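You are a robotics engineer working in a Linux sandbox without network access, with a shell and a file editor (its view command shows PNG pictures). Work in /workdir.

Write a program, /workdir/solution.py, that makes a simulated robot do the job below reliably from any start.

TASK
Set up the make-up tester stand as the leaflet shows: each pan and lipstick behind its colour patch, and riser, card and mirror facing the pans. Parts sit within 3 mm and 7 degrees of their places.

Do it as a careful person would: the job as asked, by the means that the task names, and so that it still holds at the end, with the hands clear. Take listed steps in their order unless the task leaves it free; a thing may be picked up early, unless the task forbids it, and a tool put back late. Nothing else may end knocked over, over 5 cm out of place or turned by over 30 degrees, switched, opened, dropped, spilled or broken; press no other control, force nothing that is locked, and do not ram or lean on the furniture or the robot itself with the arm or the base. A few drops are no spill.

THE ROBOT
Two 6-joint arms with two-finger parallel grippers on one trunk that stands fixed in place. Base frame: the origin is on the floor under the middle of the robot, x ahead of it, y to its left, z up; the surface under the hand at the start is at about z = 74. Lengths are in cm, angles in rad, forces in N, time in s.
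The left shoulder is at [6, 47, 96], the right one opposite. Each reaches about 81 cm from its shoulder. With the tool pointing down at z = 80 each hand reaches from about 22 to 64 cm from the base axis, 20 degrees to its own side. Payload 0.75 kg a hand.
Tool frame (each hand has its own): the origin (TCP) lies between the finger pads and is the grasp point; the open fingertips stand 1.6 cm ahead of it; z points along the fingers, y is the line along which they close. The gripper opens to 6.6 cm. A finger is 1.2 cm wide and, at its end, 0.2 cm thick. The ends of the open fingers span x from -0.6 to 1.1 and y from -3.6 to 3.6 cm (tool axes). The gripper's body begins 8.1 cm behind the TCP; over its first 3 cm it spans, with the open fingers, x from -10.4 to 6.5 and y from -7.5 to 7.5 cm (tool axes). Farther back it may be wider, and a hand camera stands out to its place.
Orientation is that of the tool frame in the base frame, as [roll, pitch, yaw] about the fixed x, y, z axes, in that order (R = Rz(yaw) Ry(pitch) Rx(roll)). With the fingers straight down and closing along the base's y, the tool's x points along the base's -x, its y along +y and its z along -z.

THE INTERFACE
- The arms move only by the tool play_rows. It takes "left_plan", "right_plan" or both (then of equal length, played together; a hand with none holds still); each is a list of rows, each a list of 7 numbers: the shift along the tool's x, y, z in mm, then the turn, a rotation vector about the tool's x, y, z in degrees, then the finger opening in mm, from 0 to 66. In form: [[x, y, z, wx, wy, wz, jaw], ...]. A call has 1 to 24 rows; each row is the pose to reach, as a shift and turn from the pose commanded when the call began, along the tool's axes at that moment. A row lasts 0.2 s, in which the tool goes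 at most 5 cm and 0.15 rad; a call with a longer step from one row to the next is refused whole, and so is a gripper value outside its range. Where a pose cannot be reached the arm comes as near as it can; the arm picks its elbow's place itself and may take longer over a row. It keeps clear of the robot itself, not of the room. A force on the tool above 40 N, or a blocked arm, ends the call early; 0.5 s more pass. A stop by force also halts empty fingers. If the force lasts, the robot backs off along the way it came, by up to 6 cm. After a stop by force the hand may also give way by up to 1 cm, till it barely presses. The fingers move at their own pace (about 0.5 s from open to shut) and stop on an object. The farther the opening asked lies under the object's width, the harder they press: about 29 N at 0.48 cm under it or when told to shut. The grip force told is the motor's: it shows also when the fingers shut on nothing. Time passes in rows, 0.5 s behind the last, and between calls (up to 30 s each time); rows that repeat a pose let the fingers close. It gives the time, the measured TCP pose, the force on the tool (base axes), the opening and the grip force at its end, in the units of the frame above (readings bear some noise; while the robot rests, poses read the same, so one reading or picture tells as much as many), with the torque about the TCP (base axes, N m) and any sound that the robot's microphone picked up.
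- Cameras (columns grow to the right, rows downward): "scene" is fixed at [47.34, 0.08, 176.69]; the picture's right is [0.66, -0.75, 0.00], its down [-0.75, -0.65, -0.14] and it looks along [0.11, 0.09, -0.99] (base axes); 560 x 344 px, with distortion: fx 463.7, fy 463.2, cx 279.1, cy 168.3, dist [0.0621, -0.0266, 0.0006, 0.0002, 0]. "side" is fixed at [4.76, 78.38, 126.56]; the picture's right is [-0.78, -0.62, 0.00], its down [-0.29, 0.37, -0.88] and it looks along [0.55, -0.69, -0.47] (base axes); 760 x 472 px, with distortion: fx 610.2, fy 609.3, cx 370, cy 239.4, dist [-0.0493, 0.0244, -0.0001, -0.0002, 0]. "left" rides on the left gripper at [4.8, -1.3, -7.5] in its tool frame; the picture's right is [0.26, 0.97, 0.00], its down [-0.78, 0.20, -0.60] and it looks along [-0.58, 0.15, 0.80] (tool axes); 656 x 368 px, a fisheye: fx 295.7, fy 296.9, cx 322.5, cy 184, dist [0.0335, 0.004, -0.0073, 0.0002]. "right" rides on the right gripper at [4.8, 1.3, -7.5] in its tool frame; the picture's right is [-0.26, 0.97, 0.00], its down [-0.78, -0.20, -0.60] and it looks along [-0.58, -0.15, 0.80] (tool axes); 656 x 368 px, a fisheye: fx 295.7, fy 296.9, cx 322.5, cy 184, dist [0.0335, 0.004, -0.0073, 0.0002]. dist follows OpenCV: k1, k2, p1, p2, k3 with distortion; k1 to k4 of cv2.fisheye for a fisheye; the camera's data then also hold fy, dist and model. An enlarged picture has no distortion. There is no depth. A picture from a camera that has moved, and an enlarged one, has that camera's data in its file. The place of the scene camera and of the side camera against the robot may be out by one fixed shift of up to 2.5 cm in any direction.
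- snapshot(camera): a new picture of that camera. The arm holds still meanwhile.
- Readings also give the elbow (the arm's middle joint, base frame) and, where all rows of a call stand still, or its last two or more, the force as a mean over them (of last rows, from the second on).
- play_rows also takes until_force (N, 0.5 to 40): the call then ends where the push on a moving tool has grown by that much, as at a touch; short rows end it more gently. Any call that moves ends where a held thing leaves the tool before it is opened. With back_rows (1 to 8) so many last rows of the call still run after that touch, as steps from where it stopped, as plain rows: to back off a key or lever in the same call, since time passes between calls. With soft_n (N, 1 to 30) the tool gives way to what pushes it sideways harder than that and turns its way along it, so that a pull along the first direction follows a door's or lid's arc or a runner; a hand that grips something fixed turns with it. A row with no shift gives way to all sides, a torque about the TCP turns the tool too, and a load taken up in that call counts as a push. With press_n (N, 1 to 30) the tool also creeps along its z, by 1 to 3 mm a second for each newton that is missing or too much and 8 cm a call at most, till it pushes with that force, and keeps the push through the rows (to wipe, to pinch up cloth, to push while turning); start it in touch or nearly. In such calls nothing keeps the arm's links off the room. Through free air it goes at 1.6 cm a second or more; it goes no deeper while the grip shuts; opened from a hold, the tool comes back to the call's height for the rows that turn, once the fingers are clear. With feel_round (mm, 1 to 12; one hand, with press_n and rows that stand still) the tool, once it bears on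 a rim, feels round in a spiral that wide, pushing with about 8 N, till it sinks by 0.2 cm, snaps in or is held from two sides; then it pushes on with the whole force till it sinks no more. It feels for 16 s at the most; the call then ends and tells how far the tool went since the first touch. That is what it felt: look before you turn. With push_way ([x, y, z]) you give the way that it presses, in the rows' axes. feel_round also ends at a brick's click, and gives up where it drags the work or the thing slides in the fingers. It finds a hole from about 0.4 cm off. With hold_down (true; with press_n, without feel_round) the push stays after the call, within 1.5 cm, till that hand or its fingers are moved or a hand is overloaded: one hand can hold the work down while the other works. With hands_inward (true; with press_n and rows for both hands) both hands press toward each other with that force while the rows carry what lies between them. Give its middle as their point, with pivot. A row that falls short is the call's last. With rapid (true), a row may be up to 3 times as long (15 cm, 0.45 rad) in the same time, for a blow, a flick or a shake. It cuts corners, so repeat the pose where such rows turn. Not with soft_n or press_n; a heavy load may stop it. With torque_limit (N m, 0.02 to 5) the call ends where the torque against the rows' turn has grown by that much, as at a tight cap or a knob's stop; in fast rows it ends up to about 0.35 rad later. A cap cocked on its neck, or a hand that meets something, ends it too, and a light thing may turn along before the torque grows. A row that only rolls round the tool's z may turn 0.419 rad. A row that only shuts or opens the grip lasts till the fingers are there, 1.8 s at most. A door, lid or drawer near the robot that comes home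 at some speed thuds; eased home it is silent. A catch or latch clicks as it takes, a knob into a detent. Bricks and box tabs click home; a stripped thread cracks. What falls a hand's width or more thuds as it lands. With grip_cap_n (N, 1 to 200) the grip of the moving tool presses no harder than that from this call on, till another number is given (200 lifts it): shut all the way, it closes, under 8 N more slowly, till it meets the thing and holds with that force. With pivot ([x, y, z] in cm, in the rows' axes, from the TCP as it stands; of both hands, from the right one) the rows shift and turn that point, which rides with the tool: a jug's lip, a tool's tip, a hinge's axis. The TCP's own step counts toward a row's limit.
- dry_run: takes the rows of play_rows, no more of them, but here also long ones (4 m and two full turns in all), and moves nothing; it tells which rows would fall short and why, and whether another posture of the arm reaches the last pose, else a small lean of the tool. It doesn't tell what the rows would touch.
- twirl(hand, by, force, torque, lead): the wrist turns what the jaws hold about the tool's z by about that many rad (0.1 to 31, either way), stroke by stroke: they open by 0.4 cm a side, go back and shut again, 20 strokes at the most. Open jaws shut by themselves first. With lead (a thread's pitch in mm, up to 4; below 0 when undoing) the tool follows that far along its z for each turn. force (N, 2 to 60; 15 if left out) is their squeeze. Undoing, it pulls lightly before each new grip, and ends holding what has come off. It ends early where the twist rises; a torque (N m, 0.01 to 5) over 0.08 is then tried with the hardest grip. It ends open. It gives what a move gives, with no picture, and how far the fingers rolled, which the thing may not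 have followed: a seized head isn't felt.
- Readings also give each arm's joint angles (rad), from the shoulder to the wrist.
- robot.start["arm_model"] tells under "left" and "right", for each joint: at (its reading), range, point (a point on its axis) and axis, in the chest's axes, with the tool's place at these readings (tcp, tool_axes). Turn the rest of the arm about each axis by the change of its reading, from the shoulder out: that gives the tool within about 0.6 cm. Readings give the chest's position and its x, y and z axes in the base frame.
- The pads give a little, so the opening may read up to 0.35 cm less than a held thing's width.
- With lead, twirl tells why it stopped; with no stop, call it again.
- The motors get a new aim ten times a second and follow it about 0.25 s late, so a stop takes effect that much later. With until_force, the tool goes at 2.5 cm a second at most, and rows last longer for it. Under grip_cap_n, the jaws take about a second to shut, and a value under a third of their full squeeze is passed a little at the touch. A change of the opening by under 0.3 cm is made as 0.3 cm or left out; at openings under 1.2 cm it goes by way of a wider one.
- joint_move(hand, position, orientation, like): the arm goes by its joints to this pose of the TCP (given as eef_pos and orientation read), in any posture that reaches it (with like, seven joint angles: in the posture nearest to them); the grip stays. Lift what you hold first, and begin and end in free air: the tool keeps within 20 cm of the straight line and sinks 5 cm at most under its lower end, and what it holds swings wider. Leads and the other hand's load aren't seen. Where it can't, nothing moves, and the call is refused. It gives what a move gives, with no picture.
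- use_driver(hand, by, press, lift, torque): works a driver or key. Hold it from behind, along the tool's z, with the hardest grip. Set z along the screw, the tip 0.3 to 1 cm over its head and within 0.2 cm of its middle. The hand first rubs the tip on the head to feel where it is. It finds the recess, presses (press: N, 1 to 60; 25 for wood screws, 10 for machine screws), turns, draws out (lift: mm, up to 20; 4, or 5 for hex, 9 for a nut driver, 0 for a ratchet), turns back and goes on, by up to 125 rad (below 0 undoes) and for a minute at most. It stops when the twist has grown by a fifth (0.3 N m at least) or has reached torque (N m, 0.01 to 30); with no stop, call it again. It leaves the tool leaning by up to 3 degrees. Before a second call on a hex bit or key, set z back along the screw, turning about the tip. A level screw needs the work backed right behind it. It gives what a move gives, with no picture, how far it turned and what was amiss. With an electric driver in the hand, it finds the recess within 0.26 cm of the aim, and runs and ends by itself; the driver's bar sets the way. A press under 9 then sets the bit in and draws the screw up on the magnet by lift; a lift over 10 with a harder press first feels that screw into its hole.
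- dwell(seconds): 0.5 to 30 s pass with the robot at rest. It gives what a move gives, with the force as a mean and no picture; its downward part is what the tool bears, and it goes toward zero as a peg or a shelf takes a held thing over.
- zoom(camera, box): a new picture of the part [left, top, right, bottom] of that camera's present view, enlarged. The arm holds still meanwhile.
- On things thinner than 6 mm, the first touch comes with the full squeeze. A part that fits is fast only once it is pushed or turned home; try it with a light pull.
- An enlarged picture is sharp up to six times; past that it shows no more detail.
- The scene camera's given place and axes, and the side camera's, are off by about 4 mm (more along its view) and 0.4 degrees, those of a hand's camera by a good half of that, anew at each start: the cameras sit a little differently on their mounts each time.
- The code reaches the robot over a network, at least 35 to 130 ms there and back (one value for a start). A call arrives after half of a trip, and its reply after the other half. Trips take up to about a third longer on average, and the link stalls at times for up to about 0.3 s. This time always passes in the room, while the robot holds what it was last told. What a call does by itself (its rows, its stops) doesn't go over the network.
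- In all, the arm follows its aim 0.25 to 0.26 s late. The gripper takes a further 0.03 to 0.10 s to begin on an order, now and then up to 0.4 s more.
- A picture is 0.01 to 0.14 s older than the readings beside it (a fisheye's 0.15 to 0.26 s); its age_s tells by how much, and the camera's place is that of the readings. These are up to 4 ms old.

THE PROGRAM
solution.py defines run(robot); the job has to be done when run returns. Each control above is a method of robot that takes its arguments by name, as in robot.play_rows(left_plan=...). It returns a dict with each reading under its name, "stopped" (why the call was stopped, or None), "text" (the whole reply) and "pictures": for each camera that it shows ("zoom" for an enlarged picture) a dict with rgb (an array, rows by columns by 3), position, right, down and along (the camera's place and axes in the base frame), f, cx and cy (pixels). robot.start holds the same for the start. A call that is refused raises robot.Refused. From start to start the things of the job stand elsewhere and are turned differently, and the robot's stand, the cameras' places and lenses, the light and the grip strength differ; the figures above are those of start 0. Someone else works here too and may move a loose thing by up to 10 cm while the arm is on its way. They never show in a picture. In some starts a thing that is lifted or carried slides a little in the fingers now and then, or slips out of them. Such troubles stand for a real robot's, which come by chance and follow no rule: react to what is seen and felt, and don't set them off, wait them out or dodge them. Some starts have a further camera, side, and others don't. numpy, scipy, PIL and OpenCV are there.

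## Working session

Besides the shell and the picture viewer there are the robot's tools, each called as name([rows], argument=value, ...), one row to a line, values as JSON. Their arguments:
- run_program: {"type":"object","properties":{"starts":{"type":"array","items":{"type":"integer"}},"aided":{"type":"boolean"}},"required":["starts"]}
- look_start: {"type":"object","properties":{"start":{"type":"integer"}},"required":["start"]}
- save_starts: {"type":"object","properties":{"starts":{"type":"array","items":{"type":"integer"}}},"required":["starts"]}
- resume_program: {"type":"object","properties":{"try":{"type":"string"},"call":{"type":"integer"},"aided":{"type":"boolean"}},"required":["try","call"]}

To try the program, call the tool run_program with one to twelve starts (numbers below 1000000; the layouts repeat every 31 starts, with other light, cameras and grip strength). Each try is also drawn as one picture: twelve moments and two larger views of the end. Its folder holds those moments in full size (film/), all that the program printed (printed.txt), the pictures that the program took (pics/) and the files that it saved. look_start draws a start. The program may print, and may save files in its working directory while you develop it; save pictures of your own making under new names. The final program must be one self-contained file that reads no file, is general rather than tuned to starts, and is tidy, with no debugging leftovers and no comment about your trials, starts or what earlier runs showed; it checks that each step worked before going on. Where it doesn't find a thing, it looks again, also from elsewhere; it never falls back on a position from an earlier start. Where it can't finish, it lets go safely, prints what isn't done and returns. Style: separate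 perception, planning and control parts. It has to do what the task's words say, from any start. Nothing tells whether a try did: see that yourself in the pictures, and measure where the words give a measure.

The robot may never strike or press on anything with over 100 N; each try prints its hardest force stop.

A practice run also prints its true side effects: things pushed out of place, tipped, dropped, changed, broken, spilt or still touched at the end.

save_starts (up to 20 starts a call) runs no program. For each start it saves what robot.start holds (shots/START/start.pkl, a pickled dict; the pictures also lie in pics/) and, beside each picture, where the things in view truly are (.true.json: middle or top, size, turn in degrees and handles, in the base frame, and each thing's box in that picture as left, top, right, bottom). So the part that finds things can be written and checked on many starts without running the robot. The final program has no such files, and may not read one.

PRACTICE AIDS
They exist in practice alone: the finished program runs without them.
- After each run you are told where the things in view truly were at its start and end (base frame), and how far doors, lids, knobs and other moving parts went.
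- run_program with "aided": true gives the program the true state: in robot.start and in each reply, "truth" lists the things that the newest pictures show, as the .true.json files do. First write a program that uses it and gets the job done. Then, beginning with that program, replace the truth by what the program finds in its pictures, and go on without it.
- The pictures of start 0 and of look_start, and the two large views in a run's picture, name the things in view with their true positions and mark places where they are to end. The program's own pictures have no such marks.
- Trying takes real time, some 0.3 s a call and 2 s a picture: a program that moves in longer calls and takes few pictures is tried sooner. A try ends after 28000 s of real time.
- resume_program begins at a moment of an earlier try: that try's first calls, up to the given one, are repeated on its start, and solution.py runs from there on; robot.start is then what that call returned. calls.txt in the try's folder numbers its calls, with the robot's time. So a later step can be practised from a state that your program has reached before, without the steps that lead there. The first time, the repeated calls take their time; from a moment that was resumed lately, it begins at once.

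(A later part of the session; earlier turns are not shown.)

run_program(starts=[170,171,172,173,174,175,176,177,178,179,180,181])

```text
start 170: the program ran to its end; ended at 1140 s after 519 calls; force stops 0; side effects: none; picture: runs/047_start170/film.png
truly, at the start (base frame, cm): white tester base middle [55.7, 13.5, 76.1], turned -83.0 degrees; black lipstick riser middle [38.7, 15.3, 75.4], turned -91.0 degrees; blue eyeshadow pan middle [41.0, 27.9, 74.7], turned -76.0 degrees; grey eyeshadow pan middle [43.5, 40.2, 74.7], turned -94.0 degrees; brown eyeshadow pan middle [43.9, 33.1, 74.7], turned -77.0 degrees; pink eyeshadow pan middle [48.7, 40.3, 74.7], turned 84.0 degrees; orange eyeshadow pan middle [53.9, 30.8, 74.7], turned 119.0 degrees; green eyeshadow pan middle [55.7, 36.1, 74.7], turned 22.0 degrees; gold eyeshadow pan middle [59.0, 31.4, 74.7], turned -92.0 degrees; purple eyeshadow pan middle [63.5, 34.4, 74.7], turned -87.0 degrees; orange tester lipstick middle [39.3, -1.9, 77.7], turned -82.0 degrees; purple tester lipstick middle [43.0, -13.5, 77.7], turned -104.0 degrees; red tester lipstick middle [43.1, 2.4, 77.7], turned -119.0 degrees; pink tester lipstick middle [44.0, -8.7, 77.7], turned -119.0 degrees; big blusher brush middle [53.7, -5.3, 80.9], turned -73.0 degrees; slim eyeshadow brush middle [55.0, -9.6, 80.7], turned -73.0 degrees
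truly, at the end (base frame, cm): white tester base middle [55.7, 13.5, 76.1], turned -83.0 degrees; black lipstick riser middle [58.8, 17.3, 77.0], turned -83.0 degrees; blue eyeshadow pan middle [54.5, 14.8, 75.8], turned 97.0 degrees; grey eyeshadow pan middle [49.1, 22.2, 75.8], turned -83.0 degrees; brown eyeshadow pan middle [50.4, 10.3, 75.8], turned 97.0 degrees; pink eyeshadow pan middle [53.5, 22.7, 75.8], turned -83.0 degrees; orange eyeshadow pan middle [50.0, 14.3, 75.8], turned 97.0 degrees; green eyeshadow pan middle [54.9, 10.8, 75.8], turned 7.0 degrees; gold eyeshadow pan middle [49.5, 18.3, 75.8], turned -173.0 degrees; purple eyeshadow pan middle [54.0, 18.8, 75.8], turned -173.0 degrees; orange tester lipstick middle [59.0, 15.3, 80.6], turned -83.0 degrees; purple tester lipstick middle [59.5, 11.4, 80.6], turned 97.0 degrees; red tester lipstick middle [58.1, 23.2, 80.6], turned -83.0 degrees; pink tester lipstick middle [58.6, 19.3, 80.6], turned -83.0 degrees; big blusher brush middle [51.7, 6.2, 82.1], turned -48.0 degrees; slim eyeshadow brush middle [54.7, 3.0, 81.9], turned -93.0 degrees
All parts are in place.

start 171: the program ran to its end; ended at 1297 s after 584 calls; force stops 0; side effects: none; picture: runs/047_start171/film.png
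truly, at the start (base frame, cm): white tester base middle [56.2, 11.4, 76.1], turned -88.0 degrees; black lipstick riser middle [41.4, 8.6, 75.4], turned 107.0 degrees; blue eyeshadow pan middle [47.4, 27.4, 74.7], turned -90.0 degrees; grey eyeshadow pan middle [53.4, 44.4, 74.7], turned -69.0 degrees; brown eyeshadow pan middle [53.3, 27.3, 74.7], turned -88.0 degrees; pink eyeshadow pan middle [40.9, 28.3, 74.7], turned -116.0 degrees; orange eyeshadow pan middle [52.5, 33.8, 74.7], turned -92.0 degrees; green eyeshadow pan middle [47.0, 33.6, 74.7], turned -80.0 degrees; gold eyeshadow pan middle [59.2, 32.2, 74.7], turned 123.0 degrees; purple eyeshadow pan middle [62.7, 37.5, 74.7], turned -62.0 degrees; orange tester lipstick middle [43.2, -4.8, 77.7], turned -84.0 degrees; purple tester lipstick middle [42.9, -16.7, 77.7], turned -74.0 degrees; red tester lipstick middle [52.1, -6.5, 77.7], turned -87.0 degrees; pink tester lipstick middle [49.1, -14.5, 77.7], turned -84.0 degrees; big blusher brush middle [57.0, -10.2, 80.9], turned -86.0 degrees; slim eyeshadow brush middle [57.3, -14.7, 80.7], turned -86.0 degrees
truly, at the end (base frame, cm): white tester base middle [56.2, 11.4, 76.1], turned -88.0 degrees; black lipstick riser middle [59.6, 15.1, 77.0], turned -88.0 degrees; blue eyeshadow pan middle [55.1, 12.9, 75.8], turned -87.0 degrees; grey eyeshadow pan middle [50.3, 20.7, 75.8], turned 92.0 degrees; brown eyeshadow pan middle [50.8, 8.7, 75.8], turned -88.0 degrees; pink eyeshadow pan middle [54.8, 20.9, 75.8], turned 92.0 degrees; orange eyeshadow pan middle [50.6, 12.7, 75.8], turned -178.0 degrees; green eyeshadow pan middle [55.2, 8.9, 75.8], turned 2.0 degrees; gold eyeshadow pan middle [50.4, 16.8, 75.8], turned 92.0 degrees; purple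 eyeshadow pan middle [55.0, 16.9, 75.8], turned -88.0 degrees; orange tester lipstick middle [59.7, 13.1, 80.6], turned 2.0 degrees; purple tester lipstick middle [59.9, 9.1, 80.6], turned 2.0 degrees; red tester lipstick middle [59.4, 21.0, 80.6], turned 92.0 degrees; pink tester lipstick middle [59.6, 17.0, 80.6], turned 2.0 degrees; big blusher brush middle [51.7, 4.5, 82.1], turned -52.0 degrees; slim eyeshadow brush middle [54.5, 1.1, 81.9], turned -106.0 degrees
Trouble: the mirror has slid in the fingers.
All parts are in place.

start 172: the program ran to its end; ended at 1223 s after 548 calls; force stops 0; side effects: none; picture: runs/047_start172/film.png
truly, at the start (base frame, cm): white tester base middle [55.9, 14.1, 76.1], turned -91.0 degrees; black lipstick riser middle [41.2, 13.7, 75.4], turned -96.0 degrees; blue eyeshadow pan middle [39.9, 30.3, 74.7], turned -109.0 degrees; grey eyeshadow pan middle [54.9, 44.9, 74.7], turned -103.0 degrees; brown eyeshadow pan middle [48.0, 30.9, 74.7], turned -99.0 degrees; pink eyeshadow pan middle [48.4, 37.9, 74.7], turned -66.0 degrees; orange eyeshadow pan middle [54.9, 30.5, 74.7], turned -104.0 degrees; green eyeshadow pan middle [42.4, 35.7, 74.7], turned -109.0 degrees; gold eyeshadow pan middle [62.8, 29.7, 74.7], turned -100.0 degrees; purple eyeshadow pan middle [60.0, 38.6, 74.7], turned 71.0 degrees; orange tester lipstick middle [40.6, -6.5, 77.7], turned -77.0 degrees; purple tester lipstick middle [56.4, -3.1, 77.7], turned 26.0 degrees; red tester lipstick middle [44.6, -0.3, 77.7], turned -108.0 degrees; pink tester lipstick middle [61.7, -8.9, 77.7], turned -69.0 degrees; big blusher brush middle [54.7, -8.7, 80.9], turned -90.0 degrees; slim eyeshadow brush middle [54.7,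 -13.2, 80.7], turned -90.0 degrees
truly, at the end (base frame, cm): white tester base middle [55.9, 14.1, 76.1], turned -91.0 degrees; black lipstick riser middle [59.4, 17.5, 77.0], turned -91.0 degrees; blue eyeshadow pan middle [54.8, 15.6, 75.8], turned -91.0 degrees; grey eyeshadow pan middle [50.4, 23.7, 75.8], turned 89.0 degrees; brown eyeshadow pan middle [50.2, 11.7, 75.8], turned -1.0 degrees; pink eyeshadow pan middle [54.9, 23.6, 75.8], turned -91.0 degrees; orange eyeshadow pan middle [50.3, 15.7, 75.8], turned -91.0 degrees; green eyeshadow pan middle [54.7, 11.6, 75.8], turned 179.0 degrees; gold eyeshadow pan middle [50.4, 19.7, 75.8], turned 179.0 degrees; purple eyeshadow pan middle [54.9, 19.6, 75.8], turned -1.0 degrees; orange tester lipstick middle [59.4, 15.5, 80.6], turned -1.0 degrees; purple tester lipstick middle [59.4, 11.5, 80.6], turned 89.0 degrees; red tester lipstick middle [59.5, 23.5, 80.6], turned -91.0 degrees; pink tester lipstick middle [59.5, 19.5, 80.6], turned -1.0 degrees; big blusher brush middle [51.0, 7.4, 82.1], turned -162.0 degrees; slim eyeshadow brush middle [53.3, 3.7, 81.9], turned -38.0 degrees
All parts are in place.

start 173: the program ran to its end; ended at 1082 s after 501 calls; force stops 0; side effects: none; picture: runs/047_start173/film.png
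truly, at the start (base frame, cm): white tester base middle [51.2, 11.9, 76.1], turned -86.0 degrees; black lipstick riser middle [37.7, 20.6, 75.4], turned -84.0 degrees; blue eyeshadow pan middle [37.6, 32.3, 74.7], turned -90.0 degrees; grey eyeshadow pan middle [44.4, 45.6, 74.7], turned -154.0 degrees; brown eyeshadow pan middle [43.3, 28.4, 74.7], turned 173.0 degrees; pink eyeshadow pan middle [44.1, 33.6, 74.7], turned 73.0 degrees; orange eyeshadow pan middle [49.3, 31.7, 74.7], turned -105.0 degrees; green eyeshadow pan middle [37.9, 38.3, 74.7], turned -51.0 degrees; gold eyeshadow pan middle [56.4, 32.2, 74.7], turned -113.0 degrees; purple eyeshadow pan middle [48.6, 39.7, 74.7], turned -97.0 degrees; orange tester lipstick middle [37.0, -1.5, 77.7], turned -101.0 degrees; purple tester lipstick middle [42.4, -16.9, 77.7], turned -107.0 degrees; red tester lipstick middle [34.5, 4.8, 77.7], turned -83.0 degrees; pink tester lipstick middle [39.2, -6.4, 77.7], turned -70.0 degrees; big blusher brush middle [49.4, -5.3, 80.9], turned -77.0 degrees; slim eyeshadow brush middle [50.4, -9.6, 80.7], turned -77.0 degrees
truly, at the end (base frame, cm): white tester base middle [51.2, 11.8, 76.1], turned -86.0 degrees; black lipstick riser middle [54.4, 15.6, 77.0], turned -86.0 degrees; blue eyeshadow pan middle [50.0, 13.2, 75.8], turned -85.0 degrees; grey eyeshadow pan middle [44.9, 21.0, 75.8], turned 4.0 degrees; brown eyeshadow pan middle [45.8, 9.0, 75.8], turned -86.0 degrees; pink eyeshadow pan middle [49.4, 21.3, 75.8], turned 94.0 degrees; orange eyeshadow pan middle [45.5, 13.0, 75.8], turned 94.0 degrees; green eyeshadow pan middle [50.3, 9.3, 75.8], turned 94.0 degrees; gold eyeshadow pan middle [45.2, 16.9, 75.8], turned -176.0 degrees; purple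 eyeshadow pan middle [49.7, 17.3, 75.8], turned -85.0 degrees; orange tester lipstick middle [54.5, 13.6, 80.6], turned -86.0 degrees; purple tester lipstick middle [54.9, 9.5, 80.6], turned -86.0 degrees; red tester lipstick middle [54.0, 21.5, 80.6], turned 4.0 degrees; pink tester lipstick middle [54.3, 17.6, 80.6], turned 5.0 degrees; big blusher brush middle [46.9, 4.7, 82.1], turned -14.0 degrees; slim eyeshadow brush middle [49.7, 1.5, 81.9], turned 4.0 degrees
All parts are in place.

start 174: the program ran to its end; ended at 1224 s after 568 calls; force stops 0; side effects: none; picture: runs/047_start174/film.png
truly, at the start (base frame, cm): white tester base middle [56.2, 15.4, 76.1], turned -91.0 degrees; black lipstick riser middle [40.6, 19.4, 75.4], turned -86.0 degrees; blue eyeshadow pan middle [44.1, 33.0, 74.7], turned 154.0 degrees; grey eyeshadow pan middle [44.0, 41.1, 74.7], turned -122.0 degrees; brown eyeshadow pan middle [50.2, 33.2, 74.7], turned 25.0 degrees; pink eyeshadow pan middle [53.7, 42.9, 74.7], turned -171.0 degrees; orange eyeshadow pan middle [57.5, 31.4, 74.7], turned -100.0 degrees; green eyeshadow pan middle [52.3, 38.0, 74.7], turned -86.0 degrees; gold eyeshadow pan middle [62.2, 32.4, 74.7], turned -97.0 degrees; purple eyeshadow pan middle [62.1, 40.8, 74.7], turned -100.0 degrees; orange tester lipstick middle [52.3, -5.4, 77.7], turned -62.0 degrees; purple tester lipstick middle [43.1, -5.2, 77.7], turned -122.0 degrees; red tester lipstick middle [45.6, -0.8, 77.7], turned -102.0 degrees; pink tester lipstick middle [49.2, -11.9, 77.7], turned 99.0 degrees; big blusher brush middle [58.9, -5.1, 80.9], turned -96.0 degrees; slim eyeshadow brush middle [58.4, -9.6, 80.7], turned -96.0 degrees
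truly, at the end (base frame, cm): white tester base middle [56.2, 15.4, 76.1], turned -91.0 degrees; black lipstick riser middle [59.7, 18.8, 77.0], turned -91.0 degrees; blue eyeshadow pan middle [55.1, 17.0, 75.8], turned 179.0 degrees; grey eyeshadow pan middle [50.7, 25.0, 75.8], turned -91.0 degrees; brown eyeshadow pan middle [50.5, 13.0, 75.8], turned 179.0 degrees; pink eyeshadow pan middle [55.2, 25.0, 75.8], turned 179.0 degrees; orange eyeshadow pan middle [50.6, 17.0, 75.8], turned 179.0 degrees; green eyeshadow pan middle [55.0, 12.9, 75.8], turned 179.0 degrees; gold eyeshadow pan middle [50.7, 21.0, 75.8], turned 180.0 degrees; purple eyeshadow pan middle [55.2, 20.9, 75.8], turned 179.0 degrees; orange tester lipstick middle [59.7, 16.8, 80.6], turned -1.0 degrees; purple tester lipstick middle [59.7, 12.8, 80.6], turned -90.0 degrees; red tester lipstick middle [59.8, 24.8, 80.6], turned -91.0 degrees; pink tester lipstick middle [59.8, 20.8, 80.6], turned 89.0 degrees; big blusher brush middle [51.3, 8.7, 82.1], turned -71.0 degrees; slim eyeshadow brush middle [53.8, 5.1, 81.9], turned -54.0 degrees
All parts are in place.

start 175: the program ran to its end; ended at 1345 s after 602 calls; force stops 0; side effects: none; picture: runs/047_start175/film.png
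truly, at the start (base frame, cm): white tester base middle [55.7, 20.3, 76.1], turned -90.0 degrees; black lipstick riser middle [41.2, 25.1, 75.4], turned -110.0 degrees; blue eyeshadow pan middle [44.7, 36.7, 74.7], turned -83.0 degrees; grey eyeshadow pan middle [43.0, 43.0, 74.7], turned 35.0 degrees; brown eyeshadow pan middle [49.4, 36.2, 74.7], turned -76.0 degrees; pink eyeshadow pan middle [48.9, 42.6, 74.7], turned -167.0 degrees; orange eyeshadow pan middle [54.6, 38.5, 74.7], turned -88.0 degrees; green eyeshadow pan middle [54.6, 46.2, 74.7], turned -77.0 degrees; gold eyeshadow pan middle [62.3, 36.6, 74.7], turned -99.0 degrees; purple eyeshadow pan middle [60.0, 46.7, 74.7], turned -108.0 degrees; orange tester lipstick middle [39.7, 8.1, 77.7], turned -117.0 degrees; purple tester lipstick middle [52.1, -2.5, 77.7], turned -101.0 degrees; red tester lipstick middle [38.7, 2.8, 77.7], turned -86.0 degrees; pink tester lipstick middle [48.4, -3.1, 77.7], turned -86.0 degrees; big blusher brush middle [58.7, 3.3, 80.9], turned -98.0 degrees; slim eyeshadow brush middle [58.1, -1.2, 80.7], turned -98.0 degrees
truly, at the end (base frame, cm): white tester base middle [55.7, 20.3, 76.1], turned -90.0 degrees; black lipstick riser middle [59.2, 23.9, 77.0], turned -90.0 degrees; blue eyeshadow pan middle [54.6, 21.9, 75.8], turned 90.0 degrees; grey eyeshadow pan middle [50.1, 29.8, 75.8], turned 0.0 degrees; brown eyeshadow pan middle [50.1, 17.8, 75.8], turned 0.0 degrees; pink eyeshadow pan middle [54.6, 29.8, 75.8], turned 0.0 degrees; orange eyeshadow pan middle [50.2, 21.8, 75.8], turned 180.0 degrees; green eyeshadow pan middle [54.6, 17.9, 75.8], turned 0.0 degrees; gold eyeshadow pan middle [50.1, 25.9, 75.8], turned 180.0 degrees; purple eyeshadow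 pan middle [54.6, 25.8, 75.8], turned 180.0 degrees; orange tester lipstick middle [59.3, 21.8, 80.6], turned 0.0 degrees; purple tester lipstick middle [59.3, 17.9, 80.6], turned 0.0 degrees; red tester lipstick middle [59.2, 29.9, 80.6], turned -90.0 degrees; pink tester lipstick middle [59.3, 25.8, 80.6], turned 0.0 degrees; big blusher brush middle [50.9, 13.5, 82.1], turned -162.0 degrees; slim eyeshadow brush middle [53.5, 10.0, 81.9], turned -58.0 degrees
Trouble: the card has slid in the fingers.
Trouble: the purple lipstick did not go in.
Trouble: the purple lipstick is not turned as it was.
All parts are in place.

start 176: the program ran to its end; ended at 1130 s after 526 calls; force stops 0; side effects: none; picture: runs/047_start176/film.png
truly, at the start (base frame, cm): white tester base middle [53.8, 12.5, 76.1], turned -95.0 degrees; black lipstick riser middle [39.5, 13.1, 75.4], turned -92.0 degrees; blue eyeshadow pan middle [44.4, 29.5, 74.7], turned -86.0 degrees; grey eyeshadow pan middle [39.3, 28.3, 74.7], turned -100.0 degrees; brown eyeshadow pan middle [49.0, 29.6, 74.7], turned -86.0 degrees; pink eyeshadow pan middle [44.5, 36.2, 74.7], turned -86.0 degrees; orange eyeshadow pan middle [57.9, 32.1, 74.7], turned -176.0 degrees; green eyeshadow pan middle [51.9, 35.9, 74.7], turned -64.0 degrees; gold eyeshadow pan middle [63.0, 28.5, 74.7], turned -96.0 degrees; purple eyeshadow pan middle [60.5, 41.5, 74.7], turned -80.0 degrees; orange tester lipstick middle [40.3, -0.7, 77.7], turned 48.0 degrees; purple tester lipstick middle [41.9, -7.7, 77.7], turned -59.0 degrees; red tester lipstick middle [46.6, -6.3, 77.7], turned -77.0 degrees; pink tester lipstick middle [50.5, -12.4, 77.7], turned -65.0 degrees; big blusher brush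 middle [58.9, -6.1, 80.9], turned -98.0 degrees; slim eyeshadow brush middle [58.3, -10.6, 80.7], turned -98.0 degrees
truly, at the end (base frame, cm): white tester base middle [53.8, 12.5, 76.1], turned -94.0 degrees; black lipstick riser middle [57.6, 15.7, 77.0], turned -95.0 degrees; blue eyeshadow pan middle [52.8, 14.1, 75.8], turned 175.0 degrees; grey eyeshadow pan middle [49.0, 22.4, 75.8], turned -93.0 degrees; brown eyeshadow pan middle [48.0, 10.4, 75.8], turned -4.0 degrees; pink eyeshadow pan middle [53.4, 22.1, 75.8], turned 86.0 degrees; orange eyeshadow pan middle [48.4, 14.4, 75.8], turned 86.0 degrees; green eyeshadow pan middle [52.5, 10.1, 75.8], turned -94.0 degrees; gold eyeshadow pan middle [48.7, 18.5, 75.8], turned 175.0 degrees; purple eyeshadow pan middle [53.1, 18.1, 75.8], turned -94.0 degrees; orange tester lipstick middle [57.4, 13.8, 80.6], turned 86.0 degrees; purple tester lipstick middle [57.1, 9.8, 80.6], turned -5.0 degrees; red tester lipstick middle [58.1, 21.7, 80.6], turned -5.0 degrees; pink tester lipstick middle [57.8, 17.7, 80.6], turned 85.0 degrees; big blusher brush middle [48.5, 6.1, 82.1], turned -77.0 degrees; slim eyeshadow brush middle [50.8, 2.4, 81.9], turned -76.0 degrees
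All parts are in place.

start 177: the program ran to its end; ended at 1311 s after 580 calls; force stops 0; side effects: none; picture: runs/047_start177/film.png
truly, at the start (base frame, cm): white tester base middle [57.0, 13.8, 76.1], turned -90.0 degrees; black lipstick riser middle [41.4, 10.3, 75.4], turned -79.0 degrees; blue eyeshadow pan middle [42.4, 30.9, 74.7], turned -94.0 degrees; grey eyeshadow pan middle [41.6, 41.2, 74.7], turned -103.0 degrees; brown eyeshadow pan middle [42.5, 25.7, 74.7], turned -43.0 degrees; pink eyeshadow pan middle [48.8, 29.8, 74.7], turned -84.0 degrees; orange eyeshadow pan middle [57.4, 29.3, 74.7], turned -99.0 degrees; green eyeshadow pan middle [57.3, 38.9, 74.7], turned -66.0 degrees; gold eyeshadow pan middle [62.0, 30.0, 74.7], turned -92.0 degrees; purple eyeshadow pan middle [67.0, 42.1, 74.7], turned -64.0 degrees; orange tester lipstick middle [40.9, -7.4, 77.7], turned 6.0 degrees; purple tester lipstick middle [50.9, -16.5, 77.7], turned 7.0 degrees; red tester lipstick middle [45.9, -7.6, 77.7], turned -95.0 degrees; pink tester lipstick middle [41.6, -3.2, 77.7], turned -76.0 degrees; big blusher brush middle [58.6, -9.0, 80.9], turned -103.0 degrees; slim eyeshadow brush middle [57.6, -13.4, 80.7], turned -103.0 degrees
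truly, at the end (base frame, cm): white tester base middle [57.0, 13.8, 76.1], turned -90.0 degrees; black lipstick riser middle [60.4, 17.3, 77.0], turned -89.0 degrees; blue eyeshadow pan middle [55.9, 15.3, 75.8], turned 91.0 degrees; grey eyeshadow pan middle [51.3, 23.3, 75.8], turned 91.0 degrees; brown eyeshadow pan middle [51.3, 11.3, 75.8], turned -90.0 degrees; pink eyeshadow pan middle [55.8, 23.3, 75.8], turned 91.0 degrees; orange eyeshadow pan middle [51.3, 15.2, 75.8], turned -179.0 degrees; green eyeshadow pan middle [55.9, 11.2, 75.8], turned -90.0 degrees; gold eyeshadow pan middle [51.3, 19.3, 75.8], turned -180.0 degrees; purple eyeshadow pan middle [55.8, 19.3, 75.8], turned -179.0 degrees; orange tester lipstick middle [60.5, 15.3, 80.6], turned 90.0 degrees; purple tester lipstick middle [60.5, 11.3, 80.6], turned 0.0 degrees; red tester lipstick middle [60.3, 23.3, 80.6], turned 0.0 degrees; pink tester lipstick middle [60.3, 19.4, 80.6], turned 1.0 degrees; big blusher brush middle [52.3, 7.0, 82.1], turned -71.0 degrees; slim eyeshadow brush middle [54.8, 3.4, 81.9], turned -108.0 degrees
Trouble: the card is not where it was.
All parts are in place.

start 178: the program ran to its end; ended at 1345 s after 584 calls; force stops 0; side effects: none; picture: runs/047_start178/film.png
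truly, at the start (base frame, cm): white tester base middle [55.8, 13.8, 76.1], turned -94.0 degrees; black lipstick riser middle [42.4, 10.4, 75.4], turned -88.0 degrees; blue eyeshadow pan middle [40.5, 24.5, 74.7], turned -98.0 degrees; grey eyeshadow pan middle [39.0, 32.5, 74.7], turned -77.0 degrees; brown eyeshadow pan middle [50.9, 31.8, 74.7], turned -85.0 degrees; pink eyeshadow pan middle [42.7, 40.9, 74.7], turned -88.0 degrees; orange eyeshadow pan middle [55.8, 30.8, 74.7], turned -60.0 degrees; green eyeshadow pan middle [47.0, 38.3, 74.7], turned -90.0 degrees; gold eyeshadow pan middle [62.9, 33.3, 74.7], turned -111.0 degrees; purple eyeshadow pan middle [53.5, 36.6, 74.7], turned -80.0 degrees; orange tester lipstick middle [41.9, -6.0, 77.7], turned -81.0 degrees; purple tester lipstick middle [41.8, -16.4, 77.7], turned -77.0 degrees; red tester lipstick middle [47.6, -5.6, 77.7], turned -94.0 degrees; pink tester lipstick middle [48.9, -11.6, 77.7], turned 137.0 degrees; big blusher brush middle [56.8, -3.1, 80.9], turned -84.0 degrees; slim eyeshadow brush middle [57.2, -7.6, 80.7], turned -84.0 degrees
truly, at the end (base frame, cm): white tester base middle [55.8, 13.8, 76.1], turned -93.0 degrees; black lipstick riser middle [59.5, 17.0, 77.0], turned -94.0 degrees; blue eyeshadow pan middle [54.8, 15.4, 75.8], turned 86.0 degrees; grey eyeshadow pan middle [50.7, 23.6, 75.8], turned 87.0 degrees; brown eyeshadow pan middle [50.0, 11.6, 75.8], turned -94.0 degrees; pink eyeshadow pan middle [55.3, 23.3, 75.8], turned -93.0 degrees; orange eyeshadow pan middle [50.3, 15.6, 75.8], turned -94.0 degrees; green eyeshadow pan middle [54.5, 11.4, 75.8], turned 177.0 degrees; gold eyeshadow pan middle [50.5, 19.6, 75.8], turned 177.0 degrees; purple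 eyeshadow pan middle [55.0, 19.3, 75.8], turned -93.0 degrees; orange tester lipstick middle [59.4, 15.0, 80.6], turned -4.0 degrees; purple tester lipstick middle [59.2, 11.0, 80.6], turned 177.0 degrees; red tester lipstick middle [59.9, 23.0, 80.6], turned -94.0 degrees; pink tester lipstick middle [59.7, 19.0, 80.6], turned 86.0 degrees; big blusher brush middle [50.6, 7.3, 82.1], turned -57.0 degrees; slim eyeshadow brush middle [53.0, 3.7, 81.9], turned -93.0 degrees
Trouble: the riser or its place was not found.
Trouble: the fingers missed the riser.
Trouble: the riser is not where it was.
Trouble: the riser slipped out of the fingers.
All parts are in place.

start 179: the program ran to its end; ended at 1234 s after 567 calls; force stops 0; side effects: none; picture: runs/047_start179/film.png
truly, at the start (base frame, cm): white tester base middle [53.6, 15.8, 76.1], turned -91.0 degrees; black lipstick riser middle [40.1, 8.1, 75.4], turned -87.0 degrees; blue eyeshadow pan middle [40.9, 22.4, 74.7], turned -63.0 degrees; grey eyeshadow pan middle [43.4, 45.3, 74.7], turned 143.0 degrees; brown eyeshadow pan middle [40.1, 31.3, 74.7], turned -101.0 degrees; pink eyeshadow pan middle [43.3, 39.8, 74.7], turned -116.0 degrees; orange eyeshadow pan middle [52.2, 32.6, 74.7], turned -17.0 degrees; green eyeshadow pan middle [50.5, 42.0, 74.7], turned -69.0 degrees; gold eyeshadow pan middle [58.9, 33.3, 74.7], turned -100.0 degrees; purple eyeshadow pan middle [64.5, 42.4, 74.7], turned -60.0 degrees; orange tester lipstick middle [44.6, -6.0, 77.7], turned -65.0 degrees; purple tester lipstick middle [40.5, -10.2, 77.7], turned -86.0 degrees; red tester lipstick middle [47.0, -1.4, 77.7], turned -107.0 degrees; pink tester lipstick middle [46.7, -13.7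, 77.7], turned -94.0 degrees; big blusher brush middle [56.5, -4.6, 80.9], turned -102.0 degrees; slim eyeshadow brush middle [55.5, -9.0, 80.7], turned -102.0 degrees
truly, at the end (base frame, cm): white tester base middle [53.6, 15.8, 76.1], turned -90.0 degrees; black lipstick riser middle [57.1, 19.3, 77.0], turned -90.0 degrees; blue eyeshadow pan middle [52.5, 17.4, 75.8], turned 180.0 degrees; grey eyeshadow pan middle [48.0, 25.4, 75.8], turned 179.0 degrees; brown eyeshadow pan middle [48.0, 13.3, 75.8], turned 0.0 degrees; pink eyeshadow pan middle [52.5, 25.4, 75.8], turned -90.0 degrees; orange eyeshadow pan middle [47.9, 17.4, 75.8], turned -180.0 degrees; green eyeshadow pan middle [52.4, 13.3, 75.8], turned 180.0 degrees; gold eyeshadow pan middle [48.0, 21.4, 75.8], turned 180.0 degrees; purple eyeshadow pan middle [52.5, 21.4, 75.8], turned 180.0 degrees; orange tester lipstick middle [57.1, 17.2, 80.6], turned -91.0 degrees; purple tester lipstick middle [57.1, 13.2, 80.6], turned -90.0 degrees; red tester lipstick middle [57.2, 25.3, 80.6], turned -91.0 degrees; pink tester lipstick middle [57.2, 21.3, 80.6], turned -90.0 degrees; big blusher brush middle [48.7, 9.1, 82.1], turned -36.0 degrees; slim eyeshadow brush middle [51.3, 5.6, 81.9], turned -54.0 degrees
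Trouble: no way was found for the grey pan.
All parts are in place.

start 180: the program ran to its end; ended at 1311 s after 551 calls; force stops 2, the hardest at 47 N; side effects: none; picture: runs/047_start180/film.png
truly, at the start (base frame, cm): white tester base middle [49.5, 12.2, 76.1], turned 92.0 degrees; black lipstick riser middle [36.9, 9.1, 75.4], turned -90.0 degrees; blue eyeshadow pan middle [36.4, 26.3, 74.7], turned -84.0 degrees; grey eyeshadow pan middle [34.8, 35.8, 74.7], turned 114.0 degrees; brown eyeshadow pan middle [44.3, 30.5, 74.7], turned -63.0 degrees; pink eyeshadow pan middle [54.6, 43.6, 74.7], turned -108.0 degrees; orange eyeshadow pan middle [50.1, 32.7, 74.7], turned 43.0 degrees; green eyeshadow pan middle [44.5, 42.0, 74.7], turned -73.0 degrees; gold eyeshadow pan middle [57.0, 31.1, 74.7], turned -104.0 degrees; purple eyeshadow pan middle [63.7, 39.2, 74.7], turned -74.0 degrees; orange tester lipstick middle [37.5, -6.1, 77.7], turned -87.0 degrees; purple tester lipstick middle [47.6, -4.5, 77.7], turned -89.0 degrees; red tester lipstick middle [43.5, -4.4, 77.7], turned -81.0 degrees; pink tester lipstick middle [38.0, -14.1, 77.7], turned -56.0 degrees; big blusher brush middle [51.5, -9.4, 80.9], turned -91.0 degrees; slim eyeshadow brush middle [51.4, -13.9, 80.7], turned -91.0 degrees
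truly, at the end (base frame, cm): white tester base middle [49.6, 12.2, 76.1], turned 91.0 degrees; black lipstick riser middle [46.1, 8.6, 77.0], turned 92.0 degrees; blue eyeshadow pan middle [50.7, 10.8, 75.8], turned 92.0 degrees; grey eyeshadow pan middle [55.4, 2.9, 75.8], turned 91.0 degrees; brown eyeshadow pan middle [55.1, 14.9, 75.8], turned -179.0 degrees; pink eyeshadow pan middle [50.9, 2.8, 75.8], turned 92.0 degrees; orange eyeshadow pan middle [55.2, 10.9, 75.8], turned -88.0 degrees; green eyeshadow pan middle [50.6, 14.8, 75.8], turned 91.0 degrees; gold eyeshadow pan middle [55.3, 6.9, 75.8], turned -178.0 degrees; purple eyeshadow pan middle [50.8, 6.8, 75.8], turned -89.0 degrees; orange tester lipstick middle [46.1, 10.6, 80.6], turned -179.0 degrees; purple tester lipstick middle [46.0, 14.6, 80.6], turned -179.0 degrees; red tester lipstick middle [46.3, 2.6, 80.6], turned 2.0 degrees; pink tester lipstick middle [46.2, 6.6, 80.6], turned 93.0 degrees; big blusher brush middle [54.2, 19.1, 82.1], turned -141.0 degrees; slim eyeshadow brush middle [51.5, 22.6, 81.9], turned 24.0 degrees
Trouble: the left arm was stopped: stopped in row 4 (left hand): the force on the tool passed its limit at 47 N (the readings are from after the stop); the commanded pose is now the measured one.
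Trouble: the left arm was stopped: stopped in row 5 (left hand): the force on the tool passed its limit at 40 N (the readings are from after the stop); the commanded pose is now the measured one.
Trouble: the card is not where it was.
Trouble: the card is not where it was.
All parts are in place.

start 181: the program ran to its end; ended at 1166 s after 512 calls; force stops 0; side effects: none; picture: runs/047_start181/film.png
truly, at the start (base frame, cm): white tester base middle [50.2, 20.5, 76.1], turned -92.0 degrees; black lipstick riser middle [35.6, 13.7, 75.4], turned -81.0 degrees; blue eyeshadow pan middle [33.5, 38.4, 74.7], turned -87.0 degrees; grey eyeshadow pan middle [36.9, 32.4, 74.7], turned -90.0 degrees; brown eyeshadow pan middle [40.9, 39.3, 74.7], turned -85.0 degrees; pink eyeshadow pan middle [41.0, 45.8, 74.7], turned -7.0 degrees; orange eyeshadow pan middle [47.9, 38.3, 74.7], turned -107.0 degrees; green eyeshadow pan middle [50.0, 44.8, 74.7], turned -71.0 degrees; gold eyeshadow pan middle [56.7, 36.1, 74.7], turned -98.0 degrees; purple eyeshadow pan middle [57.2, 42.5, 74.7], turned -74.0 degrees; orange tester lipstick middle [37.3, 2.3, 77.7], turned -77.0 degrees; purple tester lipstick middle [44.6, -12.9, 77.7], turned -156.0 degrees; red tester lipstick middle [46.3, -1.0, 77.7], turned -114.0 degrees; pink tester lipstick middle [55.1, 2.8, 77.7], turned -99.0 degrees; big blusher brush middle [52.0, -4.1, 80.9], turned -93.0 degrees; slim eyeshadow brush middle [51.7, -8.6, 80.7], turned -93.0 degrees
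truly, at the end (base frame, cm): white tester base middle [50.2, 20.5, 76.1], turned -92.0 degrees; black lipstick riser middle [53.8, 23.9, 77.0], turned -92.0 degrees; blue eyeshadow pan middle [49.1, 22.0, 75.8], turned 88.0 degrees; grey eyeshadow pan middle [44.9, 30.1, 75.8], turned -92.0 degrees; brown eyeshadow pan middle [44.5, 18.2, 75.8], turned -3.0 degrees; pink eyeshadow pan middle [49.4, 30.0, 75.8], turned -2.0 degrees; orange eyeshadow pan middle [44.7, 22.1, 75.8], turned 88.0 degrees; green eyeshadow pan middle [49.0, 18.0, 75.8], turned -92.0 degrees; gold eyeshadow pan middle [44.8, 26.1, 75.8], turned -2.0 degrees; purple eyeshadow pan middle [49.4, 26.0, 75.8], turned -92.0 degrees; orange tester lipstick middle [53.7, 21.9, 80.6], turned -93.0 degrees; purple tester lipstick middle [53.6, 17.9, 80.6], turned -92.0 degrees; red tester lipstick middle [54.1, 29.9, 80.6], turned -92.0 degrees; pink tester lipstick middle [53.9, 25.8, 80.6], turned -92.0 degrees; big blusher brush middle [45.2, 13.9, 82.1], turned -124.0 degrees; slim eyeshadow brush middle [47.6, 10.2, 81.9], turned -39.0 degrees
Trouble: the card has slid in the fingers.
All parts are in place.
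```

```bash
cd /workdir && cat tmp/ends.py && python3 tmp/ends.py 47 0 6 && cp tmp/m.png tmp/m1.png && python3 tmp/ends.py 47 6 12 && cp tmp/m.png tmp/m2.png; ls runs/047_start180; grep -n -i "stop" runs/047_start180/calls.txt | head
```

```text
"""montage of the last inspection pictures of each start of a run: ends.py RUN [which: 1=left hand,0=right]"""
import sys,glob,re
from PIL import Image,ImageDraw,ImageOps
run=int(sys.argv[1]); ds=sorted(glob.glob(f'/workdir/runs/{run:03d}_start*'))
if len(sys.argv)>2: ds=ds[int(sys.argv[2]):int(sys.argv[3])]
W,H=400,330; cols=4; tiles=[]
for d in ds:
    ps=sorted(glob.glob(d+'/pics/*_zoom.png'),key=lambda p:int(p.split('/')[-1].split('_')[0]))[-2:]
    for p in ps:
        im=ImageOps.autocontrast(Image.open(p).convert('RGB'),cutoff=0.3,preserve_tone=True); im.thumbnail((W,H)); t=Image.new('RGB',(W,H)); t.paste(im); ImageDraw.Draw(t).text((4,4),d.split('start')[-1],fill='yellow'); tiles.append(t)
m=Image.new('RGB',(W*cols,H*((len(tiles)+cols-1)//cols)))
for i,t in enumerate(tiles): m.paste(t,(i%cols*W,i//cols*H))
m.save('/workdir/tmp/m.png')
calls.txt
film
film.png
pics
printed.txt
solution.py
```

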